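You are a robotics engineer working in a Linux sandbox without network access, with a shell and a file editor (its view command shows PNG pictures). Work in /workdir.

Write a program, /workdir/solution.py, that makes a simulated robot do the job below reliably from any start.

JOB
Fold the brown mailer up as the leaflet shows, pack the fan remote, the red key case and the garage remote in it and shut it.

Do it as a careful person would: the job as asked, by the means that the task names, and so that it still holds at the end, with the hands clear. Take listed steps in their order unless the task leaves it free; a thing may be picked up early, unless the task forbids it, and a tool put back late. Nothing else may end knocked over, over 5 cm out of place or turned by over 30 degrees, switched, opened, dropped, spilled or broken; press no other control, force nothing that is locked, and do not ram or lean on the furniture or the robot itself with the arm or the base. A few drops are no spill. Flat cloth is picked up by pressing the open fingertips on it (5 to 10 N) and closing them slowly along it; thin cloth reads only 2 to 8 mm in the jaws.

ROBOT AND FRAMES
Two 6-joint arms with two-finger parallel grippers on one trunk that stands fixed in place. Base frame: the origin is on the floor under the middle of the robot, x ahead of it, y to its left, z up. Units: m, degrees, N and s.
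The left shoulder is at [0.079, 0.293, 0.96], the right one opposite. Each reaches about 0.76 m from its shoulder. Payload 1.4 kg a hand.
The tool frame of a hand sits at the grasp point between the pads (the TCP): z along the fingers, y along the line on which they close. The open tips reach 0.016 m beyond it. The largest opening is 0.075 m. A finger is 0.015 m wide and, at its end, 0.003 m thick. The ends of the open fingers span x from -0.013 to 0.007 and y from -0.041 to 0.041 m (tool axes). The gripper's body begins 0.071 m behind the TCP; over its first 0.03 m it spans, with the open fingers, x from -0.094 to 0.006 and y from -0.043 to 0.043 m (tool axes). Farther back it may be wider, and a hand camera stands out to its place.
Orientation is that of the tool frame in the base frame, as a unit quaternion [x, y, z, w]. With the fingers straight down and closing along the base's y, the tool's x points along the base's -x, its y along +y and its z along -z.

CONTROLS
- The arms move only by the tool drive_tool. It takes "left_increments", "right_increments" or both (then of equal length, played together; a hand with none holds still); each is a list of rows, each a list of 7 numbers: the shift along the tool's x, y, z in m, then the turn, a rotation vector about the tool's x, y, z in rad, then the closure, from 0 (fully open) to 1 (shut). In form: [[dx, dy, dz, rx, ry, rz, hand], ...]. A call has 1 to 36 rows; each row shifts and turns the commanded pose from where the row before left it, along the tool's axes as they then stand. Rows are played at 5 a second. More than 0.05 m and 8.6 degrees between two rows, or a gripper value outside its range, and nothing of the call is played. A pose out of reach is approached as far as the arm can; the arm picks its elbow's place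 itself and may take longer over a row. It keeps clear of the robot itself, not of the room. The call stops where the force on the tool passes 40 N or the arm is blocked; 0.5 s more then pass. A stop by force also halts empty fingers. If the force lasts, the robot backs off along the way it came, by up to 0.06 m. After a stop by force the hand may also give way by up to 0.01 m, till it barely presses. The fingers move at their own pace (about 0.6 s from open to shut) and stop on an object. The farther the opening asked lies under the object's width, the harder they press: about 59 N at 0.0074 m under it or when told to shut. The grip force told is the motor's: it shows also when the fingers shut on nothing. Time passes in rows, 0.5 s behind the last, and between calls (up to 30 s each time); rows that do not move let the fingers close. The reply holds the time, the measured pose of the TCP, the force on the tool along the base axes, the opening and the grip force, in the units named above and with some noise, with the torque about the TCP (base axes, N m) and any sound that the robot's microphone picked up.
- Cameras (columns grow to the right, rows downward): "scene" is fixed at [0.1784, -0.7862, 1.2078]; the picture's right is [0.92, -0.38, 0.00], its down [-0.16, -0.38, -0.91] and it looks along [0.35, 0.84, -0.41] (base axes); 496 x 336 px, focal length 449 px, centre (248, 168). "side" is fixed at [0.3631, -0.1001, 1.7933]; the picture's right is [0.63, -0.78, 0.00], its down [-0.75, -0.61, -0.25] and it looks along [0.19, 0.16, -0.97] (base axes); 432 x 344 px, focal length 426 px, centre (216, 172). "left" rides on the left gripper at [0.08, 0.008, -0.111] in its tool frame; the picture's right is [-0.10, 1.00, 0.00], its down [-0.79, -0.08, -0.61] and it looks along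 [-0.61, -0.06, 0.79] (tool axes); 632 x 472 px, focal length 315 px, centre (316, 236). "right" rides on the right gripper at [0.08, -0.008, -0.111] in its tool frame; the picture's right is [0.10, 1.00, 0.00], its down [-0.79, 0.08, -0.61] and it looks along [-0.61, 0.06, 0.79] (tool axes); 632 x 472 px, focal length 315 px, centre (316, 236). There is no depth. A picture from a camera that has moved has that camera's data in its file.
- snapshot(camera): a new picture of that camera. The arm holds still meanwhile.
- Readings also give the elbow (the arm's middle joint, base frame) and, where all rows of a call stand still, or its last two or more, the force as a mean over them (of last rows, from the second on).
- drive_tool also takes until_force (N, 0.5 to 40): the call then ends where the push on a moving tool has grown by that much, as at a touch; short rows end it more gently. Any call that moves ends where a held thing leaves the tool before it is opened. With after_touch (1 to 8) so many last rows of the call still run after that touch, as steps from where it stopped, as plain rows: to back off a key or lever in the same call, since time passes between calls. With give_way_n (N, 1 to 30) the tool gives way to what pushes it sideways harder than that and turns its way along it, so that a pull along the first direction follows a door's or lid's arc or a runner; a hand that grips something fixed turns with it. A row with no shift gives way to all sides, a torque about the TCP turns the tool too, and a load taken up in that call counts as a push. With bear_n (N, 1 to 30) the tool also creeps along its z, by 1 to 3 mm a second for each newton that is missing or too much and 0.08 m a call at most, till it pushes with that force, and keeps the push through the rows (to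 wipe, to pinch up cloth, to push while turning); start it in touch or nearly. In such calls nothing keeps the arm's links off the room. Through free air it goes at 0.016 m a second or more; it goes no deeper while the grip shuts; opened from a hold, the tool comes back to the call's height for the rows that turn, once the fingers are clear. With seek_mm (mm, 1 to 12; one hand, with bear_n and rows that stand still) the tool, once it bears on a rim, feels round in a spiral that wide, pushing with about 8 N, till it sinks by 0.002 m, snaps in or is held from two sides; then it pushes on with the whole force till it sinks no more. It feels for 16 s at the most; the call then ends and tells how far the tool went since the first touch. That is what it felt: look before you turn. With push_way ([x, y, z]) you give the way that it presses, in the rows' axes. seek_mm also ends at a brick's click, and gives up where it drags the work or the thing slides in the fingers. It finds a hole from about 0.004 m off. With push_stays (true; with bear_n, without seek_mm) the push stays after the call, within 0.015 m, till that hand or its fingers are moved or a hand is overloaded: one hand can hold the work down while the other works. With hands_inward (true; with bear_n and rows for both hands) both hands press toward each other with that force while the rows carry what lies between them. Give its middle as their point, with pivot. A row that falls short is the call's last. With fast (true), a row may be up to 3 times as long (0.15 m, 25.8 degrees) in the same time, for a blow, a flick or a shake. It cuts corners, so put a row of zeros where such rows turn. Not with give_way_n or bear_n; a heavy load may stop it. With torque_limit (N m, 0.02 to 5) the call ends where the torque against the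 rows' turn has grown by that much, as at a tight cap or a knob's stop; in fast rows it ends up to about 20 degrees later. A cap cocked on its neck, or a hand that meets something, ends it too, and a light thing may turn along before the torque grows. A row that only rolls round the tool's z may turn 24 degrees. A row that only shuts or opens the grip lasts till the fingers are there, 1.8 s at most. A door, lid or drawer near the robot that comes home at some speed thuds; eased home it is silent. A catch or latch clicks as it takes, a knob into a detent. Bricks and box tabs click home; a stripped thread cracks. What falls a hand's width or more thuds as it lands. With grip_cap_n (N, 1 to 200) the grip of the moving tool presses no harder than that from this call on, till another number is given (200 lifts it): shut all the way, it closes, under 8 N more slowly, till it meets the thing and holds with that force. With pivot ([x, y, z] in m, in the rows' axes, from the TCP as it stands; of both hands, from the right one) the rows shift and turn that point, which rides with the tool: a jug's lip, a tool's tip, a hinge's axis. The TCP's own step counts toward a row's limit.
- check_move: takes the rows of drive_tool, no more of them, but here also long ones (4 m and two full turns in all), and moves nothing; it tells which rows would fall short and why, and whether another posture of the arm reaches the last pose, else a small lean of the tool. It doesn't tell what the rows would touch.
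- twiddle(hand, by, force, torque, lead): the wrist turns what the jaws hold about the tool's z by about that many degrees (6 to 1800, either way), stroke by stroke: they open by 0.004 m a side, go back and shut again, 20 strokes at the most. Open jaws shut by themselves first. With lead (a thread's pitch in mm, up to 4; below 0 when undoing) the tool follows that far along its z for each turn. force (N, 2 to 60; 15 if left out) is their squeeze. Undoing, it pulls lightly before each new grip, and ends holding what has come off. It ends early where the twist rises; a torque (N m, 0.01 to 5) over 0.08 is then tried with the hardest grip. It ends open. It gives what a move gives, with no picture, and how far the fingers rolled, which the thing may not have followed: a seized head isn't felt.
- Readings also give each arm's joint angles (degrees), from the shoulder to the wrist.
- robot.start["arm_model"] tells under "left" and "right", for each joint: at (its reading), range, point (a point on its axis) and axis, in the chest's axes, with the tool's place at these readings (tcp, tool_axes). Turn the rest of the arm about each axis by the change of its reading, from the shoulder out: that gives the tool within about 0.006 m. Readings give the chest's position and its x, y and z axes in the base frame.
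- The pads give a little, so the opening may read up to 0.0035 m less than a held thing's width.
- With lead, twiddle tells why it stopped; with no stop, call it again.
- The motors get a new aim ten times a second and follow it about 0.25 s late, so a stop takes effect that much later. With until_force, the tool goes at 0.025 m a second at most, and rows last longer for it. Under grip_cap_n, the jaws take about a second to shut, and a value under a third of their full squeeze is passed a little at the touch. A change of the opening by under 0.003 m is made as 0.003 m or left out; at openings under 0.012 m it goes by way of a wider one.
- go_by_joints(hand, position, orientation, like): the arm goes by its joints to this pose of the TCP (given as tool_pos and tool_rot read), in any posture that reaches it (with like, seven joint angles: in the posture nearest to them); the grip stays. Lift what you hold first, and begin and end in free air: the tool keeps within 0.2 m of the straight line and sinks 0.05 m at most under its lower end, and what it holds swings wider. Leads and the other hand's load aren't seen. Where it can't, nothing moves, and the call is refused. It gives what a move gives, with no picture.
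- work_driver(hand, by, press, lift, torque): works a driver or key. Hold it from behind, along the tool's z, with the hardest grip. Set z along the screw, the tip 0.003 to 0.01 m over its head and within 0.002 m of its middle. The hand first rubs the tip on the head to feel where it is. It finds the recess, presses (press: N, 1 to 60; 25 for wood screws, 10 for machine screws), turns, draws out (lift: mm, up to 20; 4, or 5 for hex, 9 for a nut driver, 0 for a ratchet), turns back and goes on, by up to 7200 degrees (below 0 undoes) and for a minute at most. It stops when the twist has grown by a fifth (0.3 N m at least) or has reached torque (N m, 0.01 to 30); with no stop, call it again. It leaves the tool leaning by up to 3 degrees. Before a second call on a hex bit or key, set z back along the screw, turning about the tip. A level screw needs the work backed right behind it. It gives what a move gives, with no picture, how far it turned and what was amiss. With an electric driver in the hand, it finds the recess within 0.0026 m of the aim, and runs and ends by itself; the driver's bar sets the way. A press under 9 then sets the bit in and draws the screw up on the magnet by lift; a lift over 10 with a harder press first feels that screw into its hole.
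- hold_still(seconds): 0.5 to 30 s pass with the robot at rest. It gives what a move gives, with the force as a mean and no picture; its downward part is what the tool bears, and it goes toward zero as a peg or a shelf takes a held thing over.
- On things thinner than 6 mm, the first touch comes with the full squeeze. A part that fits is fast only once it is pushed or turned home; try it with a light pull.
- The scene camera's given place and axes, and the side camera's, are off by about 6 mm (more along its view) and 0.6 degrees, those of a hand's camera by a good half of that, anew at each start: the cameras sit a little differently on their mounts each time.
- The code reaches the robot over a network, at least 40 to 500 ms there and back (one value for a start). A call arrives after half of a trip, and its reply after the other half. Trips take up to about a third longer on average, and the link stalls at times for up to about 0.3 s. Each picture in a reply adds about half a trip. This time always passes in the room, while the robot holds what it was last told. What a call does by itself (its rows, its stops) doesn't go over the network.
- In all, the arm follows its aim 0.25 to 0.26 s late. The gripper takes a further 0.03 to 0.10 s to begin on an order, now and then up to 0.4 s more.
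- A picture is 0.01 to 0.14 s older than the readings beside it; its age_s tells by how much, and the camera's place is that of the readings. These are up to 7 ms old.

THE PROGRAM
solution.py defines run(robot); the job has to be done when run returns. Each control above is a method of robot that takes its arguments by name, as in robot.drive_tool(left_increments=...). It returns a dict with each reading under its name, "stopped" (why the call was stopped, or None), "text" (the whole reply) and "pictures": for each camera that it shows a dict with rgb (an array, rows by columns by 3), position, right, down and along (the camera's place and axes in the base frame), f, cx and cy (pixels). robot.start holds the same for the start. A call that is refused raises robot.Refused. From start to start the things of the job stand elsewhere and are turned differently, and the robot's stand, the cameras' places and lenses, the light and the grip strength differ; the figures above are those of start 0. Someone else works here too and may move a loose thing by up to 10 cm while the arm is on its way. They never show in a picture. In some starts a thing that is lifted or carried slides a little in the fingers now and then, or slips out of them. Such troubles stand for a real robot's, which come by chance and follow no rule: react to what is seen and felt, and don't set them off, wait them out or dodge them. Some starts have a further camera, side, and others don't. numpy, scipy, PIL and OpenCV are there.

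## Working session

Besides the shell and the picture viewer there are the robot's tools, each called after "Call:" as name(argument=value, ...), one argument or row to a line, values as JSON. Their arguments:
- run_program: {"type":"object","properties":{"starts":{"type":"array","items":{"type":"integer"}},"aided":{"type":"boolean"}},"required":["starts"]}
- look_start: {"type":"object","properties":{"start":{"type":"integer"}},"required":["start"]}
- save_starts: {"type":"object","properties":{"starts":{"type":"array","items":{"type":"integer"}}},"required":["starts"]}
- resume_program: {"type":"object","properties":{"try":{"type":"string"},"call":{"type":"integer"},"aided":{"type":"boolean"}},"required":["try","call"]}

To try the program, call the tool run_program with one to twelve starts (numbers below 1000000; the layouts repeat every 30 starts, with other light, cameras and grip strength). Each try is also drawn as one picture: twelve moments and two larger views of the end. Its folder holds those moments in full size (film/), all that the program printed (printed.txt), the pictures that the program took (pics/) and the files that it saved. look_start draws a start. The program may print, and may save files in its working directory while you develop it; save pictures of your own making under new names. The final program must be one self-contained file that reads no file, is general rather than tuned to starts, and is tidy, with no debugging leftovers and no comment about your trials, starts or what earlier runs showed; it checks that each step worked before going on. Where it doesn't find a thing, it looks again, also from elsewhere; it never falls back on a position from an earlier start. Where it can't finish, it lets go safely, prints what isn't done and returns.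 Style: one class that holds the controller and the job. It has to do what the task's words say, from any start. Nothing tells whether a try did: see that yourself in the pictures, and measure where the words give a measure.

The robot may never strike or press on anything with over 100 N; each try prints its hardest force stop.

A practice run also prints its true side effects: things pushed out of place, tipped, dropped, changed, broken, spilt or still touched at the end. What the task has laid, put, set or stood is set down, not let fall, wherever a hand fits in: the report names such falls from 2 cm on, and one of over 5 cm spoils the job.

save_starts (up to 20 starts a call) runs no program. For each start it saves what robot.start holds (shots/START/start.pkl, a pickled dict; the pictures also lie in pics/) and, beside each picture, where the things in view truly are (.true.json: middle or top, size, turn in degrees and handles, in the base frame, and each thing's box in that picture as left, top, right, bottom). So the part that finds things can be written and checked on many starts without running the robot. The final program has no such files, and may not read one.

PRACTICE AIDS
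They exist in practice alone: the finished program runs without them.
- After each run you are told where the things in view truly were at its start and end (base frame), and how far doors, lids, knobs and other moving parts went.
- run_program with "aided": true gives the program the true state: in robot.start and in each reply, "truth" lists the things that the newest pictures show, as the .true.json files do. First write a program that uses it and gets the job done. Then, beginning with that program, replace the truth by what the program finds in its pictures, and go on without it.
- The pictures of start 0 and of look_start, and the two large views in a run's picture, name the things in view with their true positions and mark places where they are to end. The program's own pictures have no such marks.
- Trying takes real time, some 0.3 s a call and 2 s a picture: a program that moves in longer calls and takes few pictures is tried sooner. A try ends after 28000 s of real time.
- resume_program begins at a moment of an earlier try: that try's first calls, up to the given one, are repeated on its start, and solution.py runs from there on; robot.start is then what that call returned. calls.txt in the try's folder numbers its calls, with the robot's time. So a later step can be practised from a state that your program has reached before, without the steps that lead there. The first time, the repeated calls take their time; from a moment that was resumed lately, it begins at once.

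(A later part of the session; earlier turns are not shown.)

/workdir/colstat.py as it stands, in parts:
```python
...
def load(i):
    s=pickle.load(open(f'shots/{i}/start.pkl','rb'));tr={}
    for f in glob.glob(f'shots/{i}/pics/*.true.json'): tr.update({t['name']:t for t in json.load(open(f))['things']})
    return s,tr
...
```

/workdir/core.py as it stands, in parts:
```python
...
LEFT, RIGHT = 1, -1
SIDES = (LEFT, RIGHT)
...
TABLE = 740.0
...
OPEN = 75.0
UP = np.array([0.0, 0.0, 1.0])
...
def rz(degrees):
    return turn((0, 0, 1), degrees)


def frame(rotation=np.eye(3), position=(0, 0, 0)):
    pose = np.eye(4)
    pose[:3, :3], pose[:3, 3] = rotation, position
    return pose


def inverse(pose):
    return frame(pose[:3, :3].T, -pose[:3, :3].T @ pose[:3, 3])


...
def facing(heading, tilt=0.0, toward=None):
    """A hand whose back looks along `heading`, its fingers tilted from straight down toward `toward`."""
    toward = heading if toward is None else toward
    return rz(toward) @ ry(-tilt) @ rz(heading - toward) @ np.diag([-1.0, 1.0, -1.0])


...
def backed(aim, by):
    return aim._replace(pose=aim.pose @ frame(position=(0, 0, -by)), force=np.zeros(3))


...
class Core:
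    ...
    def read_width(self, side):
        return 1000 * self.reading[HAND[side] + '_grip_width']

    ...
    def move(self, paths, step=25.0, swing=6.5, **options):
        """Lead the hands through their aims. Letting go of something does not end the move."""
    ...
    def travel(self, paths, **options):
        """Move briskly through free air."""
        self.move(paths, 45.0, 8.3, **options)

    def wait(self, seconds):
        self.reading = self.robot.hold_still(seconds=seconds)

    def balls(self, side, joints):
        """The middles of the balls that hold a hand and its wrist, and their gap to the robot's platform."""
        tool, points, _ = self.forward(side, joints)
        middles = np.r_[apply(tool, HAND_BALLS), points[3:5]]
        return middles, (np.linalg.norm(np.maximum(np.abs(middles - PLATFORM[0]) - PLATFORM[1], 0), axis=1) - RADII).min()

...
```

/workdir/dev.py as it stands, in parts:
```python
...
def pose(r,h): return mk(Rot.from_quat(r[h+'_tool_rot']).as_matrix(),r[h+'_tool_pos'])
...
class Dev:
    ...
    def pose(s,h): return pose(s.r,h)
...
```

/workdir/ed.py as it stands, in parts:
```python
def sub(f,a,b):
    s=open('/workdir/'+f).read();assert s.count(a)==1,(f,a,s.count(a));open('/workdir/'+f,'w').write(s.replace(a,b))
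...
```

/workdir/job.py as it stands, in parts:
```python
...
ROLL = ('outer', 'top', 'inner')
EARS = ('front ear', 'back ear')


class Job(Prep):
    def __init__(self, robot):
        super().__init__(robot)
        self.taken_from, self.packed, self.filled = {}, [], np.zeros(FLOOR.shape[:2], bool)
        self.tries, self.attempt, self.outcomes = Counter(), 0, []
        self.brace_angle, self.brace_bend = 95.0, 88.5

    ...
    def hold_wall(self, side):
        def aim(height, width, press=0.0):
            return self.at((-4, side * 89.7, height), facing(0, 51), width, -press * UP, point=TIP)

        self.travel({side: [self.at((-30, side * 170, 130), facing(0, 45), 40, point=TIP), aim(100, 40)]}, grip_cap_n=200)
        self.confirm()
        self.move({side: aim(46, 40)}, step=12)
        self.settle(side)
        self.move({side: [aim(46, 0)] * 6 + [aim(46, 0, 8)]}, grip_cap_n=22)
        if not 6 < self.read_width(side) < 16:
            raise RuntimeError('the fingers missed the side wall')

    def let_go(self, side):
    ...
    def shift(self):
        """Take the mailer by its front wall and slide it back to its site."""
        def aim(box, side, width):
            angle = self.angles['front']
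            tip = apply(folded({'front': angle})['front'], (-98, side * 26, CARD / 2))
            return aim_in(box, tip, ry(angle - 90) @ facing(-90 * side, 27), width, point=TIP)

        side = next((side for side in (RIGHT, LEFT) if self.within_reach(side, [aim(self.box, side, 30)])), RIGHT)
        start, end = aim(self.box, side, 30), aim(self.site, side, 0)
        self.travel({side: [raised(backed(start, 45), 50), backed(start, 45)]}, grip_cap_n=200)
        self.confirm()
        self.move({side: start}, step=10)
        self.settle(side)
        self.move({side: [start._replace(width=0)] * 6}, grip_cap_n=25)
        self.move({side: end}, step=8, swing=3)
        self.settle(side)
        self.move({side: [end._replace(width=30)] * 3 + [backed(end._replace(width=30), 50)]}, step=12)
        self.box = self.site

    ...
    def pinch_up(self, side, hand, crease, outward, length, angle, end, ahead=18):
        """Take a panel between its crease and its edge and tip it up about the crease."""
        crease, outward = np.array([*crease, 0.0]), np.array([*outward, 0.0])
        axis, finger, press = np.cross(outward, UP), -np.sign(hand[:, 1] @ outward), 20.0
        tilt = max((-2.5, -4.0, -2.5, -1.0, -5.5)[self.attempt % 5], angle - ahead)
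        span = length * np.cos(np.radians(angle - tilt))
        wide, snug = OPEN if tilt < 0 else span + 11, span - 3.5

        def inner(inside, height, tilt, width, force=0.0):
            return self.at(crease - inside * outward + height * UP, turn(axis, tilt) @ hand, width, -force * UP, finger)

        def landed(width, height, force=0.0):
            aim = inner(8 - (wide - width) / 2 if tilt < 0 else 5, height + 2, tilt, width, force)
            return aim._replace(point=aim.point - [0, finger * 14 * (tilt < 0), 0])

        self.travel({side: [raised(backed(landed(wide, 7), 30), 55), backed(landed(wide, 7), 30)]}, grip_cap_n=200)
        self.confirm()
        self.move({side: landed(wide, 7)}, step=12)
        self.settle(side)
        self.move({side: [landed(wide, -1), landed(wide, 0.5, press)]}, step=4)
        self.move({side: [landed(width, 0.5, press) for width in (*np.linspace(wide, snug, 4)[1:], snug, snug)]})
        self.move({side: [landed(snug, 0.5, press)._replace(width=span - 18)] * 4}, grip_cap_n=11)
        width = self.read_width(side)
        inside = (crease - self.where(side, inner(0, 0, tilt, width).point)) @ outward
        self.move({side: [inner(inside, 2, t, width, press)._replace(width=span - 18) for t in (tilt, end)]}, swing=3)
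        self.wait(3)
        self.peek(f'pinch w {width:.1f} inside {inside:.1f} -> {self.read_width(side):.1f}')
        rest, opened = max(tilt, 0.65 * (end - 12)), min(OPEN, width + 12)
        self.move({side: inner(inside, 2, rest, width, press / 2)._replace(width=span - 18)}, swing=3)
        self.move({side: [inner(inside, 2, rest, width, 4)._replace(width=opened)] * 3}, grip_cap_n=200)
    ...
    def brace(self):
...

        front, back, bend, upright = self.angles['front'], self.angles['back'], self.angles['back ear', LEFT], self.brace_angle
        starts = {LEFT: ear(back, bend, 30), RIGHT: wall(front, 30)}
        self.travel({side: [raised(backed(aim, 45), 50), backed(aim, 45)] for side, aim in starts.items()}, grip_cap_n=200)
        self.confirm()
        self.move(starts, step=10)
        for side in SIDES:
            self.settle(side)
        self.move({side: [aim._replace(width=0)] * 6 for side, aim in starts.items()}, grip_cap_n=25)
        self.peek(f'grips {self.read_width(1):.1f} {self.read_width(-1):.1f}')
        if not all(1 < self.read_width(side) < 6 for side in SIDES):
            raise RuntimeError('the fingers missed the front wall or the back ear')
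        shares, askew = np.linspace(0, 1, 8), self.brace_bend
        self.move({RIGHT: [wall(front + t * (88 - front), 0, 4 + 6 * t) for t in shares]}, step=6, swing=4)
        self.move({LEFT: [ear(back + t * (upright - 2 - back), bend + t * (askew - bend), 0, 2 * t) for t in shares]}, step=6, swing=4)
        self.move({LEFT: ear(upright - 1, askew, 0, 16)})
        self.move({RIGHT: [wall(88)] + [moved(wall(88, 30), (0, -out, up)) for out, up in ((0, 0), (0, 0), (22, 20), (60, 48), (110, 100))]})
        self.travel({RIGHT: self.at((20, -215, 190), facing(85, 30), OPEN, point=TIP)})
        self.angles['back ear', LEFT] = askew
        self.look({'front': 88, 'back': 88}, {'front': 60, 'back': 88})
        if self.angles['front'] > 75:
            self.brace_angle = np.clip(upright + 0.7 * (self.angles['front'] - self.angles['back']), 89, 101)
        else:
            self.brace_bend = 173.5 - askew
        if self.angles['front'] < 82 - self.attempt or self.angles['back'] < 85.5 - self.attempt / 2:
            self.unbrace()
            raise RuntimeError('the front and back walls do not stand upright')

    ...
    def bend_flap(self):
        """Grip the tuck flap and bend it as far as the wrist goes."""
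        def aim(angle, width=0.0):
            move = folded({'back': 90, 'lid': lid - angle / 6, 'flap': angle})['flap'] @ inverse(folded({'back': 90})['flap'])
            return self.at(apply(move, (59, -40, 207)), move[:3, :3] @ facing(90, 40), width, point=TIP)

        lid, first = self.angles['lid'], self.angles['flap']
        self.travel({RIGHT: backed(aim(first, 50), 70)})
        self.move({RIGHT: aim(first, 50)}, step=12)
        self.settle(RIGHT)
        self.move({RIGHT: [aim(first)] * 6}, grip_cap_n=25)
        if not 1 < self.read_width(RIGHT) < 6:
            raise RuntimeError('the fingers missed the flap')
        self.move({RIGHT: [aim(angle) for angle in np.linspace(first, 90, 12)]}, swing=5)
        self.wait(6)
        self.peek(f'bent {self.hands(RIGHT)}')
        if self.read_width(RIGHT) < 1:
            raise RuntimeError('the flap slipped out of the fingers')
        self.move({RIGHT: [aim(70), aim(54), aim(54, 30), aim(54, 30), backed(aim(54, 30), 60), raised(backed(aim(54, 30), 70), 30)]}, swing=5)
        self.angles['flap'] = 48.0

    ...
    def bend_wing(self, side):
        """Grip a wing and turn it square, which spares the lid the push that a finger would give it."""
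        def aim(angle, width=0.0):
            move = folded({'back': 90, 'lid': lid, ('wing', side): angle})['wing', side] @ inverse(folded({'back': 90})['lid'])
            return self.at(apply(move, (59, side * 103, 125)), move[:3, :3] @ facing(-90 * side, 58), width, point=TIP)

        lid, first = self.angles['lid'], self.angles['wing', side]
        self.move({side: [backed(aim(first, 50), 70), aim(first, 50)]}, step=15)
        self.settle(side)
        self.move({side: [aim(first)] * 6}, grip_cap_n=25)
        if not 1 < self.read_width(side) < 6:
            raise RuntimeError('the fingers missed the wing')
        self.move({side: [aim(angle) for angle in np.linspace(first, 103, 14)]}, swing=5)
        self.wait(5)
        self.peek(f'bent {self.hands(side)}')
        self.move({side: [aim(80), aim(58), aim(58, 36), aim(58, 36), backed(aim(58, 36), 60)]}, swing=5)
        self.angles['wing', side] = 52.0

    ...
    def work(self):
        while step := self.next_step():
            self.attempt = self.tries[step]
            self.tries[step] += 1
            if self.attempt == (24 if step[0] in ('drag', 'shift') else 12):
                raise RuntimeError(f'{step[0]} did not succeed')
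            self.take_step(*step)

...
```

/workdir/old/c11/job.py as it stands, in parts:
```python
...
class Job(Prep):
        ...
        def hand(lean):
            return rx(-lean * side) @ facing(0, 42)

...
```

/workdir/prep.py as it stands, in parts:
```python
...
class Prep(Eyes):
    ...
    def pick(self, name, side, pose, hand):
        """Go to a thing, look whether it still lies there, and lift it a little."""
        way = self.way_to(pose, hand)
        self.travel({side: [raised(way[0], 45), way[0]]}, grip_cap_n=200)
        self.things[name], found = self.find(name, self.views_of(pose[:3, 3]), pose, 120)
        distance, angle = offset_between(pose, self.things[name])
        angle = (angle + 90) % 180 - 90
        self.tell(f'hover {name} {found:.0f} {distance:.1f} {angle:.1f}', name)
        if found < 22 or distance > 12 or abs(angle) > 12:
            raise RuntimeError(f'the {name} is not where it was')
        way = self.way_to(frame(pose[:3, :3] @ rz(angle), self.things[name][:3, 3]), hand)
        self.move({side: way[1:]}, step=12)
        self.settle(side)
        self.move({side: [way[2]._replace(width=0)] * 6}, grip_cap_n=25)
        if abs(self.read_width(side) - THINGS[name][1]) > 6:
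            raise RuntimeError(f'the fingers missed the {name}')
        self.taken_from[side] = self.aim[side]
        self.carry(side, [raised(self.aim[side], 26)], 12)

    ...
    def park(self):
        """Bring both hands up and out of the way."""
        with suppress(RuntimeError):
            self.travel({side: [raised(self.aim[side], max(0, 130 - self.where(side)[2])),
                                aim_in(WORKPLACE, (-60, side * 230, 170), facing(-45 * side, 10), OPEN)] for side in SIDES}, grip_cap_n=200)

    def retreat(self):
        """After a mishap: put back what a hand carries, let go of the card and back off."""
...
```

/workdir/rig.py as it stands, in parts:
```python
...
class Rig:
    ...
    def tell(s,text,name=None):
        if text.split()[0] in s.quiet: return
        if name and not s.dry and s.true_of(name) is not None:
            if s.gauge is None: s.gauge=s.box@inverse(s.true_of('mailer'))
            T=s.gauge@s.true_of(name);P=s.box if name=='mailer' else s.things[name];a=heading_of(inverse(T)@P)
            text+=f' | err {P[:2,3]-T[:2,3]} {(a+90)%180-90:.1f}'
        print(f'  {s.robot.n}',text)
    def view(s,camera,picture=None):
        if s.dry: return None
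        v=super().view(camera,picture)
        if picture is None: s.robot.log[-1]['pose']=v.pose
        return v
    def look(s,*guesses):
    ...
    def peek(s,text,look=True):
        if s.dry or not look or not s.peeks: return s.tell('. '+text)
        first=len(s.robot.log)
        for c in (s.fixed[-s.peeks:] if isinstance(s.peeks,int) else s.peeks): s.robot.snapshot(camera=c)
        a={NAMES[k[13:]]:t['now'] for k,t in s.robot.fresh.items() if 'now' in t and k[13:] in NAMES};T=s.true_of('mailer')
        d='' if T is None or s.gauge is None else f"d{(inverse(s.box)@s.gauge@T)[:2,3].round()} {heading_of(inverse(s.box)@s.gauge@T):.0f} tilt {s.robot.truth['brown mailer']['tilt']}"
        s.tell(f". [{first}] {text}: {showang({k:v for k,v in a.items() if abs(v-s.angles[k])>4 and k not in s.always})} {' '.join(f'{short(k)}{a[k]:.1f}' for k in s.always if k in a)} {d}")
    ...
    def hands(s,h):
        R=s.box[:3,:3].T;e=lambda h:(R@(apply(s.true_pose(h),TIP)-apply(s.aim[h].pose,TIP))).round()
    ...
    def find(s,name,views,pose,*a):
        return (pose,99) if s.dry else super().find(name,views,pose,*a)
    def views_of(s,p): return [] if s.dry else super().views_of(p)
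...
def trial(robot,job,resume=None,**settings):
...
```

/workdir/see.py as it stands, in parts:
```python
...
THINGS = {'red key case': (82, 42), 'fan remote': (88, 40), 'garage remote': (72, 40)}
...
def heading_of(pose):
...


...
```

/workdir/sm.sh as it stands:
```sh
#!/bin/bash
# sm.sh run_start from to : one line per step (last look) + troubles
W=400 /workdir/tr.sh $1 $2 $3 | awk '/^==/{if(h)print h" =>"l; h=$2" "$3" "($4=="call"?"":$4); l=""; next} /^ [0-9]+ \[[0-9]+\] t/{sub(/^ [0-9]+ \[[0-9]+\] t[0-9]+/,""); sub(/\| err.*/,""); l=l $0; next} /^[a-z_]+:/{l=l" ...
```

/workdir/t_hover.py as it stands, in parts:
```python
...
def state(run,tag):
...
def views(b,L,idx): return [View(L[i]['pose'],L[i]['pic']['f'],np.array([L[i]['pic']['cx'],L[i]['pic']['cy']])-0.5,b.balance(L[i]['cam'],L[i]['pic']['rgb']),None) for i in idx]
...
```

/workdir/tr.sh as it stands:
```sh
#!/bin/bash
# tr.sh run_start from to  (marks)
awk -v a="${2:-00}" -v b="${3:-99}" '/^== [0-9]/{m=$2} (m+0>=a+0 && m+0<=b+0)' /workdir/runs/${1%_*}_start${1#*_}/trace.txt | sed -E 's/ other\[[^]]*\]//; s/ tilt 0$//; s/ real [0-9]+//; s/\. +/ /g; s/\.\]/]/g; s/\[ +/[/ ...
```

```bash
cd /workdir && for s in 9 15; do W=170 ./sm.sh 094_$s | tail -8; done; grep -h "seated" runs/097_start*/trace.txt | sed -E 's/ other\[[^]]*\]//; s/ +/ /g' | cut -c1-150
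```

```text
27 pack garage => q345 [427 -15] 1 RT79(+11) RI100(-10) 
28 bend_flap  => q349 [427 -11] 1 *TF49(-3) LT83(+7) LI96(-6) RT79(+11) RI100(-10) 
29 crease_flap  => q385 [427 -11] 0 *TF84 LT82(+8) LI98(-8) RT79(+11) RI100(-10) 
30 crease_wing -1 => q371 [427 -7] 0 TF84 LT80(+10) LI99(-9) RT79(+11) RI100(-10) *RW88(-3) 
31 crease_wing 1 => q396 [419 -5] 3 TF72(+4) LT80(+10) LI99(-9) *LW29 RT78(+12) RI101(-11) RW88 
32 crease_flap  => q393 [420 -4] 3 *TF86 LT78(+12) LI101(-11) LW29 RT78(+12) RI101(-11) RW88 
33 crease_wing 1 => q396 [419 -5] 3 TF86 LT78(+12) LI101(-11) *LW88 RT77(+13) RI102(-12) RW88 
34 shut_lid  => q281 [421 -6] 3 *LID91 *TF88(+10) LT78(+12) LI101(-11) LW89 RT77(+13) RI102(-12) RW89 
26 shift  => q365 [406 -12] 0 TF48 RT83(+7) RI97(-7) 
27 crease_flap  => q372 [404 -9] 0 *TF87 RT83(+7) RI97(-7) 
28 crease_wing -1 => q370 [392 -8] -4 TF78 RT82(+8) RI97(-7) *RW21 
29 crease_wing -1 => q381 [390 -6] -6 TF78 LT84(+6) RT82(+8) RI97(-7) *RW89(-5) 
30 crease_flap  => q378 [387 -4] -6 *TF91 LT84(+6) LI95(-5) RT82(+8) RI97(-7) RW89(-5) 
31 crease_wing 1 => q391 [386 -5] -3 TF91 LT84(+6) LI95(-5) *LW10 RT80(+10) RI99(-9) RW87(-3) 
32 crease_wing 1 => q399 [382 -8] -1 TF90 LT84(+6) LI95(-5) *LW88 RT78(+12) RI101(-11) RW87(-4) 
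33 shut_lid  => q295 [384 -8] -1 *LID91(+6) *TF91 LT84(+6) LI95(-5) LW89 RT78(+12) RW89(-5) 
 416 . [168] seated r tip[ 26 -87 11] e[-6 0 -5] r[-1 0 -1] F[ 2 2 23] w17.8 g0: RFE90 RO90 RT82 RI98 d[1. 3.] -0 tilt 0
 450 . [178] seated l tip[27 85 14] e[-5 -2 -3] r[-0 1 0] F[ 3 -3 13] w17.8 g0: LFE90 LO90 LT89 LI90 RT81 RI99 d[-0. -3.] -0 tilt 0
 413 . [166] seated r tip[ 26 -84 11] e[-6 3 -6] r[-0 1 -0] F[ 3 1 21] w17.5 g0: RFE90 RO90 RT81 RI98 d[1. 3.] 1 tilt 0
 456 . [182] seated l tip[24 80 9] e[-7 -7 -8] r[-0 1 -0] F[ 2 -4 23] w17.1 g0: LFE90 LO90 LT89 LI90 RT81 RI100 d[ 1. -5.] -0 tilt 0
 485 . [207] seated r tip[ 30 -89 9] e[-2 -3 -7] r[-2 -0 -2] F[ 2 2 24] w17.6 g0: RFE90 RO90 RT85 RI95 d[1. 0.] 1 tilt 0
 519 . [219] seated l tip[21 84 9] e[-11 -3 -8] r[-1 1 0] F[ 1 -3 20] w17.3 g0: LFE90 LO90 LT83 LI96 RT85 RI96 d[-4. -3.] 1 tilt 0
 431 . [178] seated r tip[ 26 -86 11] e[-5 1 -5] r[-1 1 -1] F[ 3 4 24] w17.3 g0: RFE90 RO89 RT88 RI91 d[-0. 3.] 1 tilt 0
 473 . [190] seated l tip[24 83 9] e[-7 -4 -7] r[-1 1 0] F[ 2 -3 21] w17.5 g0: LFE90 LO90 LT83 LI96 d[-2. -6.] -0 tilt 0
 446 . [183] seated r tip[ 27 -87 10] e[-4 0 -6] r[-1 0 -1] F[ 3 4 23] w18.0 g0: RFE90 RO90 RT82 RI98 d[1. 2.] 0 tilt 0
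 488 . [194] seated l tip[26 85 12] e[-5 -2 -4] r[-0 0 1] F[ 2 -3 18] w17.3 g0: LO90 LT80 LI99 RT81 RI100 d[-1. -3.] -1 tilt 0
 438 . [180] seated r tip[ 23 -81 8] e[-9 6 -9] r[1 1 0] F[ 3 3 19] w17.8 g0: LI21 RFE90 RO90 RT83 RI97 d[1. 3.] 0 tilt 0
 495 . [202] seated l tip[24 87 6] e[ -8 0 -10] r[1 1 1] F[ 1 -3 26] w18.1 g0: LFE90 LO90 LT82 LI98 RT82 RI98 d[ 1. -3.] -0 tilt 0
```

```bash
cd /workdir && mkdir -p old/c14a && cp core.py see.py prep.py job.py rig.py old/c14a/ && cat ed.py && cat dev_whole.py && python - <<'E'
from ed import *
sub('core.py','''    def balls(self, side, joints):''','''    def grip(self, sides, force, least, most, what):
        """Shut these hands where they stand, let the jaws come to rest and check how far apart they are."""
        self.move({side: [self.aim[side]._replace(width=0)] * 6 for side in sides}, grip_cap_n=force)
        widths = [self.read_width(side) for side in sides]
        for _ in range(5):
            self.wait(0.5)
            before, widths = widths, [self.read_width(side) for side in sides]
            self.tell(f'grip {what} {np.array(before)} {np.array(widths)}')
            if np.allclose(before, widths, atol=0.4) and least < min(widths) and max(widths) < most:
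                return
        raise RuntimeError(f'the fingers missed {what}')

    def balls(self, side, joints):''')
sub('job.py','''        self.move({side: [aim(46, 0)] * 6 + [aim(46, 0, 8)]}, grip_cap_n=22)
        if not 6 < self.read_width(side) < 16:
            raise RuntimeError('the fingers missed the side wall')
''','''        self.grip([side], 22, 6, 16, 'the side wall')
        self.move({side: aim(46, 0, 8)})
''')
sub('job.py','''        self.move({side: [start._replace(width=0)] * 6}, grip_cap_n=25)
''','''        self.grip([side], 25, 1, 8, 'the front wall')
''')
sub('job.py','''        self.move({side: [aim._replace(width=0)] * 6 for side, aim in starts.items()}, grip_cap_n=25)
        self.peek(f'grips {self.read_width(1):.1f} {self.read_width(-1):.1f}')
        if not all(1 < self.read_width(side) < 6 for side in SIDES):
            raise RuntimeError('the fingers missed the front wall or the back ear')
        shares, askew = np.linspace(0, 1, 8), self.brace_bend
''','''        self.grip(SIDES, 25, 1, 6, 'the front wall or the back ear')
        shares, askew = np.linspace(0, 1, 8), 85.5 if self.attempt % 3 == 2 else 88.5
''')
sub('job.py','''        if self.angles['front'] > 75:
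            self.brace_angle = np.clip(upright + 0.7 * (self.angles['front'] - self.angles['back']), 89, 101)
        else:
            self.brace_bend = 173.5 - askew
        if self.angles['front'] < 82 - self.attempt or self.angles['back'] < 85.5 - self.attempt / 2:''','''        self.brace_angle = np.clip(upright + np.clip(0.4 * (self.angles['front'] - self.angles['back']), -2.5, 2.5), 88, 100)
        if self.angles['front'] < 82 - self.attempt or self.angles['back'] < 84.5 - self.attempt / 2:''')
sub('job.py','self.brace_angle, self.brace_bend = 95.0, 88.5','self.brace_angle = 94.5')
sub('job.py','''        self.move({RIGHT: [aim(first)] * 6}, grip_cap_n=25)
        if not 1 < self.read_width(RIGHT) < 6:
            raise RuntimeError('the fingers missed the flap')
''','''        self.grip([RIGHT], 25, 1, 6, 'the flap')
''')
sub('job.py','''        self.move({side: [aim(first)] * 6}, grip_cap_n=25)
        if not 1 < self.read_width(side) < 6:
            raise RuntimeError('the fingers missed the wing')
''','''        self.grip([side], 25, 1, 6, 'the wing')
''')
sub('prep.py','''        self.move({side: [way[2]._replace(width=0)] * 6}, grip_cap_n=25)
        if abs(self.read_width(side) - THINGS[name][1]) > 6:
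            raise RuntimeError(f'the fingers missed the {name}')
''','''        self.grip([side], 25, THINGS[name][1] - 6, THINGS[name][1] + 6, f'the {name}')
''')
sub('job.py','''        axis, finger, press = np.cross(outward, UP), -np.sign(hand[:, 1] @ outward), 20.0
        tilt = max((-2.5, -4.0, -2.5, -1.0, -5.5)[self.attempt % 5], angle - ahead)
        span = length * np.cos(np.radians(angle - tilt))
        wide, snug = OPEN if tilt < 0 else span + 11, span - 3.5
''','''        axis, finger = np.cross(outward, UP), -np.sign(hand[:, 1] @ outward)
        tilt, press, bite, squeeze = PINCHES[self.attempt % len(PINCHES)]
        tilt = max(tilt, angle - ahead)
        span = length * np.cos(np.radians(angle - tilt))
        wide, snug = OPEN if tilt < 0 else span + 11, span - bite
''')
sub('job.py','grip_cap_n=11)','grip_cap_n=squeeze)')
sub('job.py','''EARS = ('front ear', 'back ear')
''','''EARS = ('front ear', 'back ear')
# Ways to pinch a flat panel, tried in turn: the hand's tilt, its push (N), the jaws' bite and their squeeze (N).
PINCHES = [(-2.5, 20, 3.5, 11)]
''')
E
cat > t_hover2.py <<'E'
from t_hover import *
import re
out=[]
for f in sorted(glob.glob('runs/09[457]_start*/trace.txt')):
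    run=f[5:].split('/')[0].replace('start','');L=None;tag=None
    for l in open(f):
        if l.startswith('=='): tag=l.split()[1]
        m=re.match(r'\s+(\d+) hover (.*?) (\d+) ([\d.]+) (-?[\d.]+) \| err (.*)',l)
        if not m: continue
        L=L or load(run);b=state(run,tag);n=m[2];c=int(m[1]);idx=[i for i,e in enumerate(L) if c-3<=e['call']<=c and e['cam'] in('left','right') and e['tag']==tag]
        i=min(idx,key=lambda i:np.linalg.norm(L[i]['pose'][:3,3]-b.things[n][:3,3]));V=views(b,L,[i])
        p,fd=b.find(n,V,b.things[n],27);t=[t for e in L[:i+2] for t in e['truth'] or [] if t['name']==n][-1]
        T=b.gauge@frame(rz(t['yaw']+90),[1000*t['centre'][0],1000*t['centre'][1],TABLE])
        off=[round(b.find(n,V,b.things[n]@frame(position=d),27)[1]) for d in ((0,75,0),(0,-75,0),(70,0,0),(-70,0,0))]
        out.append(f"{run} {n[:3]} all{m[3]} hand{fd:.0f} e{(inverse(T)@p)[:2,3].round()} {(heading_of(inverse(T)@p)+90)%180-90:.0f} off{off}".replace('. ',' ').replace('.]',']'))
print('\n'.join(out))
E
python t_hover2.py
```

```text
def sub(f,a,b):
    s=open('/workdir/'+f).read();assert s.count(a)==1,(f,a,s.count(a));open('/workdir/'+f,'w').write(s.replace(a,b))
def between(f,a,b,new):
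    s=open('/workdir/'+f).read();i=s.index(a);j=s.index(b,i) if b else len(s);open('/workdir/'+f,'w').write(s[:i]+new+s[j:])
import sys; sys.path.insert(0,'/workdir')
from rig import *
def run(robot): trial(robot,whole,peeks=1,fines={'crease_wing':-3},until=lambda d,step:d.tries[step]>=(7 if step[0][:4] in('lift','drag','shif') else 4))
094_12 fan all71 hand30 e[-3  1] -0 off[0, 0, 0, 8]
094_15 fan all57 hand26 e[-3 -1] -0 off[0, 0, 0, 12]
094_15 gar all83 hand33 e[-4  1] -1 off[0, 3, 10, 0]
094_15 red all64 hand36 e[  22 -207] 86 off[0, 0, 0, 5]
094_15 fan all58 hand31 e[104 105] -34 off[0, 0, 17, 8]
094_15 gar all58 hand32 e[124 164] -25 off[0, 0, 3, 0]
094_22 fan all45 hand32 e[ 21 -46] 15 off[0, 0, 1, 14]
094_22 red all84 hand39 e[  84 -132] 39 off[0, 0, 36, 6]
094_22 fan all44 hand38 e[118 122] -7 off[0, 0, 0, 16]
094_3 fan all71 hand37 e[-2 -2] -0 off[0, 0, 0, 21]
094_3 gar all73 hand23 e[-6 -1] 5 off[1, 1, 5, 0]
094_9 red all21 hand31 e[ 4 -0] 1 off[0, 0, 31, 0]
094_9 red all49 hand36 e[ -64 -127] -81 off[0, 0, 0, 13]
094_9 fan all69 hand36 e[ 135 -144] -75 off[0, 0, 12, 14]
094_9 red all61 hand27 e[-46 127] 26 off[0, 0, 0, 10]
094_9 fan all62 hand37 e[ 57 236] 14 off[0, 0, 0, 15]
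094_9 gar all85 hand32 e[  75 -247] -27 off[0, 0, 9, 0]
095_0 gar all98 hand42 e[-25  -6] -66 off[0, 0, 5, 0]
095_0 red all89 hand45 e[-134  124] 33 off[0, 0, 38, 7]
095_0 fan all73 hand39 e[291  46] -20 off[0, 0, 19, 16]
095_0 gar all76 hand40 e[ 96 116] -31 off[0, 0, 0, 0]
095_12 fan all72 hand33 e[-1  1] -1 off[0, 0, 0, 8]
095_13 gar all99 hand40 e[-29 -73] -61 off[0, 0, 2, 0]
095_13 gar all74 hand36 e[ 19 -32] -6 off[0, 0, 0, 8]
095_13 red all63 hand0 e[50 -2] 2 off[0, 0, 24, 0]
095_13 red all88 hand38 e[  70 -131] -67 off[0, 0, 28, 9]
095_13 fan all98 hand38 e[234  86] 22 off[0, 0, 4, 18]
095_13 gar all61 hand33 e[ 77 104] -34 off[0, 0, 0, 9]
095_22 fan all44 hand32 e[ 22 -47] 14 off[0, 0, 1, 15]
095_3 red all89 hand37 e[ 87 192] -25 off[0, 0, 14, 0]
095_3 fan all48 hand36 e[-1 -2] -0 off[0, 0, 0, 12]
095_3 gar all62 hand24 e[-5 -1] 1 off[1, 0, 1, 0]
095_5 gar all54 hand36 e[-154 -114] -27 off[0, 0, 1, 0]
097_0 gar all102 hand42 e[-27  -6] -66 off[0, 0, 3, 0]
097_0 red all90 hand45 e[-110  259] 33 off[0, 0, 28, 15]
097_0 fan all91 hand39 e[270 180] -22 off[0, 0, 7, 10]
097_0 gar all11 hand0 e[ 12 -18] -90 off[7, 0, 0, 12]
097_0 gar all66 hand40 e[ 50 360] -30 off[0, 0, 0, 2]
097_1 gar all61 hand29 e[-66 -49] 66 off[0, 0, 0, 13]
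097_1 red all78 hand39 e[-56 280] -65 off[0, 0, 15, 0]
097_1 fan all84 hand38 e[-110  -50] -46 off[0, 0, 39, 0]
097_1 fan all64 hand37 e[-0  1] -1 off[0, 0, 0, 8]
097_1 gar all65 hand31 e[ 89 313] -37 off[0, 0, 0, 5]
097_12 fan all85 hand32 e[-3  0] -0 off[0, 0, 0, 9]
097_13 gar all100 hand40 e[-31 -74] -61 off[0, 0, 2, 0]
097_13 gar all66 hand36 e[ 24 -29] -6 off[0, 0, 0, 11]
097_13 red all78 hand40 e[  46 -360] -72 off[0, 0, 6, 8]
097_13 fan all97 hand38 e[253 195] 18 off[0, 0, 6, 12]
097_13 gar all59 hand36 e[ 91 272] -38 off[0, 0, 0, 11]
097_2 red all71 hand37 e[-34 -82] -0 off[0, 0, 16, 0]
097_2 gar all91 hand33 e[72  2] -68 off[0, 0, 2, 4]
097_2 red all72 hand35 e[-73 252] -14 off[0, 0, 0, 15]
097_2 fan all106 hand36 e[-222 -310] -28 off[0, 0, 6, 0]
097_2 gar all95 hand38 e[ -98 -310] -6 off[0, 0, 0, 0]
097_22 fan all45 hand32 e[ 23 -47] 14 off[0, 0, 2, 14]
097_22 red all80 hand39 e[  82 -276] 41 off[0, 0, 37, 7]
097_22 fan all37 hand33 e[ 74 255] -3 off[0, 0, 0, 13]
097_22 gar all16 hand22 e[-1 -1] -0 off[0, 0, 1, 12]
097_22 gar all11 hand25 e[-1 -1] -0 off[0, 0, 2, 7]
097_22 gar all15 hand24 e[-1 -1] -1 off[0, 0, 0, 10]
097_22 gar all9 hand24 e[-1 -1] -0 off[0, 0, 0, 12]
097_3 red all85 hand37 e[ 92 328] -25 off[0, 0, 14, 0]
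097_3 fan all49 hand37 e[-2 -2] 0 off[0, 0, 0, 17]
097_3 gar all66 hand27 e[-5 -1] 2 off[1, 0, 1, 0]
097_5 gar all50 hand36 e[-159 -116] -27 off[0, 0, 2, 0]
```

```bash
cd /workdir && python - <<'E'
from ed import *
sub('prep.py','''self.find(name, self.views_of(pose[:3, 3]), pose, 120)
        distance''','''self.find(name, [self.view(HAND[side])], pose, 27)
        distance''')
sub('prep.py','found < 22 or distance > 12 or abs(angle) > 12','found < 16 or distance > 20 or abs(angle) > 14')
E
./tr.sh 097_1 18 19 | cut -c1-170; grep "^== 21" runs/097_start0/trace.txt; grep "^== 15" runs/097_start12/trace.txt
cat > solution.py <<'E'
import sys; sys.path.insert(0,'/workdir')
from rig import *
import job
def pinches(d):
    for rep in range(1):
        for P in [(-2.5,20,3.5,7),(-2.5,26,3.5,11),(-1,20,3.5,7),(-2.5,20,0,7),(-2.5,26,1,8),(-2.5,20,1,5),(-1,26,1,9),(0.5,22,2,8),(-4,26,1,7),(-2.5,14,1,6),(-2.5,20,3.5,11)]:
            for side in SIDES:
                job.PINCHES[:]=[P];print('P',P,side)
                try: d.pinch_up(side, facing(0, 23), (-12, side * 163.2), (0, side), 60, 0, 12)
                except RuntimeError as e: print(e);d.retreat()
            d.park();d.look()
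def seat(d):
    d.always=[('top',1),('top',-1)]
    def aim(side, height, press=0.0,x=-27,tilt=66):
        return d.at((x, side * 86, height), facing(-90 * side, tilt), 0, -press * UP, point=(5, 0, -6))
    d.travel({side: [backed(aim(side, 110), 60), aim(side, 90)] for side in SIDES}, grip_cap_n=200)
    d.peek('above')
    for press in (0,10,16,22,28):
        d.move({side: [aim(side, 66, press)] * 5 for side in SIDES}, step=6);d.peek(f'{press} {d.hands(1)} {d.hands(-1)}')
    d.move({side: [aim(side, 66), aim(side, 90)] for side in SIDES}, step=6);d.peek('off')
    d.travel({side: backed(aim(side, 110), 60) for side in SIDES});d.park();d.look();d.always=()
    d.work()
def run(robot):
    if robot.start['t']<800: trial(robot,pinches,resume=('097_start12','15'),peeks=1)
    else: trial(robot,seat,resume=('097_start0','21'),peeks=1,until=lambda d,step:d.tries[step]>=4)
E
```

```text
== 18 pack fan remote call 494
 494 aside fan remote left [586 234.7] -60 -> [470 210] -12
 498 hover fan remote 84 0.6 1.0 | err [3.5 0.3] -1.3
 517 [198] t938 q479 [404 -25] 3 RT79(+11) RI100(-10) | err [1.2 0.3] -0.4
 520 inbox fan remote 3887 #############....................... | err [2.6 -0.7] -0.2
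 525 locate fan remote [470.5 210.9] 76 | err [3.1 0.2] -1.2
== 19 pack fan remote call 525
 530 hover fan remote 64 0.8 0.1 | err [2.5 -0.2] -1.2
 556 [211] t988 q453 [404 -24] 3 RT79(+11) RI100(-10) | err [1.1 0.1] -0.6
 559 inbox fan remote 7065 ############...............########## | err [4 -3.3] -0.4
== 21 crease_wing 1 call 568 t 890.9 real 1022
== 15 lift_side -1 call 355 t 672.8 real 688
```

Call:
resume_program(
  try="097_start12",
  call=355,
  aided=true,
)

```text
start 12: the program ran to its end; ended at 1399 s after 388 calls; force stops 1, the hardest at 45 N; side effects: none; picture: runs/098_start12/film.png
truly, at the start (base frame, m): brown mailer middle [0.441, -0.063, 0.741], turned -179.0 degrees; fan remote middle [0.345, 0.188, 0.748], turned 146.0 degrees; brown mailer inside top [0.441, -0.067, 0.743], turned -179.0 degrees; red key case middle [0.285, -0.38, 0.748], turned -51.0 degrees; garage remote middle [0.392, 0.319, 0.748], turned -47.0 degrees; brown mailer right back ear middle [0.327, -0.155, 0.741], turned to 0.0 degrees (shut 90.0, open 0.0); brown mailer right wall top middle [0.281, -0.067, 0.741], turned to 0.0 degrees (shut 90.0, open 0.0); brown mailer right outer wall middle [0.316, -0.066, 0.741], turned to -0.0 degrees (shut 90.0, open 0.0); brown mailer right inner wall middle [0.247, -0.067, 0.741], turned to 0.0 degrees (shut 90.0, open 0.0); brown mailer right lid wing middle [0.34, -0.245, 0.741], turned to 0.0 degrees (shut 90.0, open 0.0); brown mailer right front ear middle [0.323, 0.024, 0.741], turned to -0.0 degrees (shut 90.0, open 0.0); brown mailer back wall middle [0.443, -0.153, 0.741], turned to -0.0 degrees (shut 90.0, open 0.0); brown mailer lid middle [0.446, -0.242, 0.741], turned to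 -0.0 degrees (shut 90.0, open 0.0); brown mailer front wall middle [0.439, 0.027, 0.741], turned to 0.0 degrees (shut 90.0, open 0.0); brown mailer tuck flap middle [0.448, -0.327, 0.741], turned to -0.0 degrees (shut 90.0, open 0.0); brown mailer left back ear middle [0.56, -0.149, 0.741], turned to 0.0 degrees (shut 90.0, open 0.0)
truly, at the end (base frame, m): brown mailer middle [0.405, 0.01, 0.742], turned -90.0 degrees; fan remote middle [0.279, 0.191, 0.748], turned 150.0 degrees; brown mailer inside top [0.409, 0.01, 0.743], turned -90.0 degrees; red key case middle [0.285, -0.38, 0.748], turned -51.0 degrees; garage remote middle [0.392, 0.319, 0.748], turned -47.0 degrees; brown mailer left front ear middle [0.345, 0.095, 0.781], turned to 100.7 degrees (shut 90.0, open 0.0); brown mailer left inner wall middle [0.405, 0.205, 0.742], turned to 0.2 degrees (shut 90.0, open 0.0); brown mailer right inner wall middle [0.406, -0.184, 0.741], turned to 0.0 degrees (shut 90.0, open 0.0); brown mailer left wall top middle [0.405, 0.17, 0.742], turned to -0.2 degrees (shut 90.0, open 0.0); brown mailer right front ear middle [0.346, -0.077, 0.781], turned to 96.3 degrees (shut 90.0, open 0.0); brown mailer right wall top middle [0.406, -0.149, 0.742], turned to -0.0 degrees (shut 90.0, open 0.0); brown mailer left outer wall middle [0.405, 0.135, 0.742], turned to 0.0 degrees (shut 90.0, open 0.0); brown mailer right outer wall middle [0.406, -0.115, 0.742], turned to 0.0 degrees (shut 90.0, open 0.0); brown mailer left back ear middle [0.462, 0.1, 0.781], turned to 90.4 degrees (shut 90.0, open 0.0); brown mailer right back ear middle [0.462, -0.078, 0.781], turned to 93.0 degrees (shut 90.0, open 0.0); brown mailer left lid wing middle [0.538, 0.116, 0.837], turned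 to -0.0 degrees (shut 90.0, open 0.0)
truly, parts that move: brown mailer right back ear turns from 90 (shut) to 0 (open) degrees: 0 at the start, -0.1 to 159.1 on the way, 93 at the end; brown mailer right wall top turns from 90 (shut) to 0 (open) degrees: 0 at the start, -0.4 to 0.7 on the way, -0 at the end; brown mailer right outer wall turns from 90 (shut) to 0 (open) degrees: -0 at the start, -0.3 to 0.1 on the way, 0 at the end; brown mailer right inner wall turns from 90 (shut) to 0 (open) degrees: 0 at the start, -0.1 to 13.9 on the way, 0 at the end; brown mailer right lid wing turns from 90 (shut) to 0 (open) degrees: 0 at the start, 0 to 7.1 on the way, 1.2 at the end; brown mailer right front ear turns from 90 (shut) to 0 (open) degrees: -0 at the start, -0 to 164.8 on the way, 96.3 at the end; brown mailer back wall turns from 90 (shut) to 0 (open) degrees: -0 at the start, -0 to 113.5 on the way, 52.2 at the end; brown mailer lid turns from 90 (shut) to 0 (open) degrees: -0 at the start, -1.3 to -0 on the way, -0.3 at the end
ok drag:4 lift_back:3 lift_front:2 | last [('lift_side', -1)]
```

Call:
resume_program(
  try="097_start0",
  call=568,
  aided=true,
)

```text
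start 0: the program ran to its end; ended at 1195 s after 176 calls; force stops 0; side effects: none; picture: runs/099_start0/film.png
truly, at the start (base frame, m): brown mailer middle [0.464, 0.022, 0.741], turned -70.0 degrees; fan remote middle [0.676, 0.229, 0.748], turned -110.0 degrees; brown mailer inside top [0.467, 0.024, 0.743], turned -70.0 degrees; red key case middle [0.539, -0.32, 0.748], turned 126.0 degrees; garage remote middle [0.455, 0.303, 0.748], turned 173.0 degrees; brown mailer left wall top middle [0.41, 0.173, 0.741], turned to 0.0 degrees (shut 90.0, open 0.0); brown mailer left inner wall middle [0.398, 0.205, 0.741], turned to 0.0 degrees (shut 90.0, open 0.0); brown mailer left front ear middle [0.34, 0.101, 0.741], turned to -0.0 degrees (shut 90.0, open 0.0); brown mailer left outer wall middle [0.421, 0.14, 0.741], turned to -0.0 degrees (shut 90.0, open 0.0); brown mailer left back ear middle [0.508, 0.162, 0.741], turned to 0.0 degrees (shut 90.0, open 0.0); brown mailer front wall middle [0.379, -0.008, 0.741], turned to 0.0 degrees (shut 90.0, open 0.0); brown mailer back wall middle [0.549, 0.053, 0.741], turned to -0.0 degrees (shut 90.0, open 0.0); brown mailer right front ear middle [0.419, -0.117, 0.741], turned to -0.0 degrees (shut 90.0, open 0.0); brown mailer left lid wing middle [0.597, 0.183, 0.741], turned to 0.0 degrees (shut 90.0, open 0.0); brown mailer lid middle [0.633, 0.083, 0.741], turned to -0.0 degrees (shut 90.0, open 0.0); brown mailer right outer wall middle [0.506, -0.095, 0.741], turned to -0.0 degrees (shut 90.0, open 0.0)
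truly, at the end (base frame, m): brown mailer middle [0.411, -0.012, 0.741], turned -89.0 degrees; brown mailer right wall top middle [0.413, -0.103, 0.804], turned to 91.2 degrees (shut 90.0, open 0.0); brown mailer right outer wall middle [0.413, -0.106, 0.773], turned to 89.6 degrees (shut 90.0, open 0.0); brown mailer right lid wing middle [0.413, -0.095, 0.779], turned to 89.2 degrees (shut 90.0, open 0.0); brown mailer right inner wall middle [0.413, -0.099, 0.773], turned to 88.1 degrees (shut 90.0, open 0.0); brown mailer left wall top middle [0.41, 0.078, 0.804], turned to 92.8 degrees (shut 90.0, open 0.0); brown mailer left front ear middle [0.377, 0.077, 0.772], turned to 89.7 degrees (shut 90.0, open 0.0); brown mailer left outer wall middle [0.41, 0.081, 0.773], turned to 89.6 degrees (shut 90.0, open 0.0); brown mailer left lid wing middle [0.411, 0.07, 0.779], turned to 89.0 degrees (shut 90.0, open 0.0); brown mailer left inner wall middle [0.41, 0.074, 0.773], turned to 86.6 degrees (shut 90.0, open 0.0); brown mailer lid middle [0.412, -0.012, 0.802], turned to 91.1 degrees (shut 90.0, open 0.0); brown mailer front wall middle [0.352, -0.013, 0.773], turned to 89.2 degrees (shut 90.0, open 0.0); brown mailer tuck flap middle [0.355, -0.013, 0.772], turned to 88.5 degrees (shut 90.0, open 0.0); brown mailer back wall middle [0.47, -0.011, 0.773], turned to 91.2 degrees (shut 90.0, open 0.0); pod dome middle [0.56, -0.48, 0.756], turned -90.0 degrees; pod dome middle [0.632, -0.48, 0.756], turned -90.0 degrees
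truly, parts that move: brown mailer left wall top turns from 90 (shut) to 0 (open) degrees: 0 at the start, -1.1 to 98.3 on the way, 92.8 at the end; brown mailer left inner wall turns from 90 (shut) to 0 (open) degrees: 0 at the start, 0 to 107.9 on the way, 86.6 at the end; brown mailer left front ear turns from 90 (shut) to 0 (open) degrees: -0 at the start, -0 to 168.6 on the way, 89.7 at the end; brown mailer left outer wall turns from 90 (shut) to 0 (open) degrees: -0 at the start, -0.1 to 94.4 on the way, 89.6 at the end; brown mailer left back ear turns from 90 (shut) to 0 (open) degrees: 0 at the start, 0 to 147.2 on the way, 89.5 at the end; brown mailer front wall turns from 90 (shut) to 0 (open) degrees: 0 at the start, -0.1 to 103 on the way, 89.2 at the end; brown mailer back wall turns from 90 (shut) to 0 (open) degrees: -0 at the start, -0 to 113 on the way, 91.2 at the end; brown mailer right front ear turns from 90 (shut) to 0 (open) degrees: -0 at the start, -0 to 160.8 on the way, 89.5 at the end
ok lift_back:2 lift_front:2 packgar:2 crease_wing1:2 | last [('shut_lid',)]
```

```bash
cd /workdir && grep -E "^P|pinch w|STOP" runs/098_start12/trace.txt | sed -E 's/^ +[0-9]+ \. \[[0-9]+\] pinch//; s/ d\[.*//' | awk '/^P/{printf "\n%s",$0;next}{printf "%s",$0}'; echo; W=210 ./tr.sh 099_0 00 99 | cut -c1-200; head -12 runs/099_start0/trace.txt | sed -E 's/ other\[[^]]*\]//g; s/ +/ /g' | cut -c1-230
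```

```text
P (-2.5, 20, 3.5, 7) 1 w 57.3 inside -7.4 -> 42.4:  
P (-2.5, 20, 3.5, 7) -1
P (-2.5, 26, 3.5, 11) 1 w 55.4 inside -9.4 -> 42.9:  
P (-2.5, 26, 3.5, 11) -1
P (-1, 20, 3.5, 7) 1 w 58.1 inside -4.8 -> 41.0:  
P (-1, 20, 3.5, 7) -1
P (-2.5, 20, 0, 7) 1 w 57.4 inside -8.4 -> 57.4: LI12 
P (-2.5, 20, 0, 7) -1 w 60.6 inside -4.8 -> 43.5:  
P (-2.5, 26, 1, 8) 1 w 60.3 inside -7.5 -> 60.3: LI12 
P (-2.5, 26, 1, 8) -1 w 61.4 inside -3.5 -> 61.0: RI13 
P (-2.5, 20, 1, 5) 1 w 59.8 inside -3.8 -> 59.5: LI13 
P (-2.5, 20, 1, 5) -1 w 60.0 inside -3.8 -> 59.8: RI14 
P (-1, 26, 1, 9) 1 w 55.7 inside -9.4 -> 55.5: LI12 
P (-1, 26, 1, 9) -1 w 60.8 inside -2.6 -> 60.5: RI12 
P (0.5, 22, 2, 8) 1 w 42.6 inside -5.1 -> 41.9:  
P (0.5, 22, 2, 8) -1 w 41.3 inside -2.5 -> 40.6:  
P (-4, 26, 1, 7) 1 w 59.5 inside -9.3 -> 56.8: LI12 
P (-4, 26, 1, 7) -1  STOP 661 stopped in row 7 (right hand): the force on the tool passed its limit at 45 N (the readings are from after the stop); the commande
P (-2.5, 14, 1, 6) 1 w 57.0 inside -4.4 -> 42.2:  
P (-2.5, 14, 1, 6) -1 w 53.1 inside -6.4 -> 41.8:  
P (-2.5, 20, 3.5, 11) 1 w 53.6 inside -9.0 -> 43.0:  
P (-2.5, 20, 3.5, 11) -1 w 54.9 inside -4.3 -> 54.7: RI13 
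 570 [0] above: RI99 LT89.0 RT80.0 d[-0 1] 0
 572 [1] 0 l tip[-31 63 65] e[-4 -0 0] r[-0 1 0] F[1 1 1] w0.0 g45 r tip[-28 -61 66] e[-1 2 2] r[0 0 0] F[-0 -1 3] w0.0 g43 other[-4 -0 0]: RI99 LT89.0 RT80.0 d[-0 1] 0
 574 [2] 10 l tip[-30 64 62] e[-3 1 -2] r[1 1 0] F[-2 -0 12] w0.0 g45 r tip[-28 -61 64] e[-1 1 -1] r[-0 -0 0] F[0 -0 10] w0.0 g42 other[-3 1 -2]: RI99 LT89.0 RT80.0 d[-0 1] 0
 576 [3] 16 l tip[-31 64 60] e[-4 1 -4] r[1 1 0] F[-1 1 18] w0.0 g45 r tip[-28 -62 62] e[-1 0 -2] r[-0 0 -0] F[-0 1 18] w0.0 g43 other[-4 1 -4]: RI99 LT94.3 RT81.3 d[-0 1] 0
 578 [4] 22 l tip[-32 66 58] e[-5 3 -6] r[1 1 1] F[-0 1 24] w0.0 g45 r tip[-29 -63 59] e[-2 -1 -6] r[-1 1 -0] F[-2 1 22] w0.0 g43 other[-5 3 -6]: LT94.3 RT94.3 d[-0 1] 0
 580 [5] 28 l tip[-33 67 54] e[-6 4 -11] r[2 1 1] F[-1 -1 26] w0.0 g45 r tip[-32 -64 54] e[-5 -2 -10] r[-1 2 -0] F[-0 2 25] w0.0 g42 other[-6 4 -11]: LT94.3 RT94.3 d[-0 1] 0
 582 [6] off: LT93.1 RT93.0 d[-0 1] 0
 588 [7] t913 q356 [406 -13] 0 | err [0 -0.8] -0.1
== 22 crease_wing 1 call 588
 599 grip the side wall [9.1] [9.1]
 607 grip the wing [18.5] [2.1]
 608 grip the wing [2.1] [2.4]
 611 [15] bent l tip[36 75 126] e[-3 -2 0] r[-0 0 -1] F[-2 3 1] w2.4 g25: LW101 d[-1 -1] 0
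 616 [16] wing 19.2: LW150 d[-1 -1] 0
 625 [17] t983 q471 [405 -16] 1 *LW88 | err [0.3 -1.2] 0.3
== 23 crease_wing -1 call 626
 637 grip the side wall [9.1] [9.1]
 645 grip the wing [17.8] [2.1]
 646 grip the wing [2.1] [2.4]
 649 [25] bent r tip[39 -75 126] e[-1 2 1] r[-0 0 1] F[-4 -3 2] w2.4 g26: RW101 d[-0 3] -0
 654 [26] wing 18.9: RW152 d[-0 3] -0
 663 [27] t1055 q492 [405 -13] 1 LW88 *RW89 | err [0.5 -0.7] 0.4
== 24 crease_flap call 664
 673 grip the side wall [16.1] [9.1]
 674 grip the side wall [9.1] [9.1]
 680 grip the flap [2.4] [2.4]
 683 [35] bent r tip[65 -41 184] e[-0 -1 1] r[0 0 -0] F[-1 -1 3] w2.4 g25: LID-10 TF85 d[-0 1] -0
 689 [36] flap 25.2: TF141 d[-0 1] -0
 699 [37] t1124 q468 [405 -13] 1 *TF83 LW88 RW89 | err [0.5 -0.6] 0.5
== 25 seat_walls call 700
 713 [45] t1145 q464 [405 -13] 1 TF83 LW88 RW89 | err [0.4 -0.5] 0.5
== 26 shut_lid call 714
 721 lid 12 push 0.9 w 25.9
 722 lid 24 push 2.2 w 26.2
 723 lid 36 push 2.1 w 26.2
 724 lid 48 push 1.8 w 26.9
 726 [52] lid 58 push 1.3 w 30.8: LID63 TF105 d[4 0] -1
 728 [53] lid 66 push 1.2 w 30.4: LID69 TF105 d[5 0] -1
 730 [54] lid 72 push 1.1 w 30.8: LID74 TF104 d[6 0] -1
 732 [55] lid 72 push 0.7 w 30.4: LID75 TF103 d[7 0] -1
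 736 [56] pressed r tip[-61 -8 63] e[1 -3 -6] r[-1 -0 -0] F[-1 -1 11] w50.0 g1: LID91 TF88 d[3 0] -1
 743 [57] t1190 q403 [408 -14] 1 *LID91 *TF88(+22) LW89 RW89 | err [0.4 -1.3] 0.2
== end call 744
 570 . [0] above: RI99 LT89.0 RT80.0 d[-0. 1.] 0 tilt 0
 572 . [1] 0 l tip[-31 63 65] e[-4 -0 0] r[-0 1 0] F[1 1 1] w0.0 g45 r tip[-28 -61 66] e[-1 2 2] r[0 0 0] F[-0 -1 3] w0.0 g43: RI99 LT89.0 RT80.0 d[-0. 1.] 0 tilt 0
 574 . [2] 10 l tip[-30 64 62] e[-3 1 -2] r[1 1 0] F[-2 -0 12] w0.0 g45 r tip[-28 -61 64] e[-1 1 -1] r[-0 -0 0] F[ 0 -0 10] w0.0 g42: RI99 LT89.0 RT80.0 d[-0. 1.] 0 tilt 0
 576 . [3] 16 l tip[-31 64 60] e[-4 1 -4] r[1 1 0] F[-1 1 18] w0.0 g45 r tip[-28 -62 62] e[-1 0 -2] r[-0 0 -0] F[-0 1 18] w0.0 g43: RI99 LT94.3 RT81.3 d[-0. 1.] 0 tilt 0
 578 . [4] 22 l tip[-32 66 58] e[-5 3 -6] r[1 1 1] F[-0 1 24] w0.0 g45 r tip[-29 -63 59] e[-2 -1 -6] r[-1 1 -0] F[-2 1 22] w0.0 g43: LT94.3 RT94.3 d[-0. 1.] 0 tilt 0
 580 . [5] 28 l tip[-33 67 54] e[ -6 4 -11] r[2 1 1] F[-1 -1 26] w0.0 g45 r tip[-32 -64 54] e[ -5 -2 -10] r[-1 2 -0] F[-0 2 25] w0.0 g42: LT94.3 RT94.3 d[-0. 1.] 0 tilt 0
 582 . [6] off: LT93.1 RT93.0 d[-0. 1.] 0 tilt 0
 588 [7] t913 q356 [406. -13.] 0 | err [ 0. -0.8] -0.1
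== 22 crease_wing 1 call 588 t 913.3 real 27
 599 grip the side wall [9.1] [9.1]
 607 grip the wing [18.5] [2.1]
 608 grip the wing [2.1] [2.4]
```

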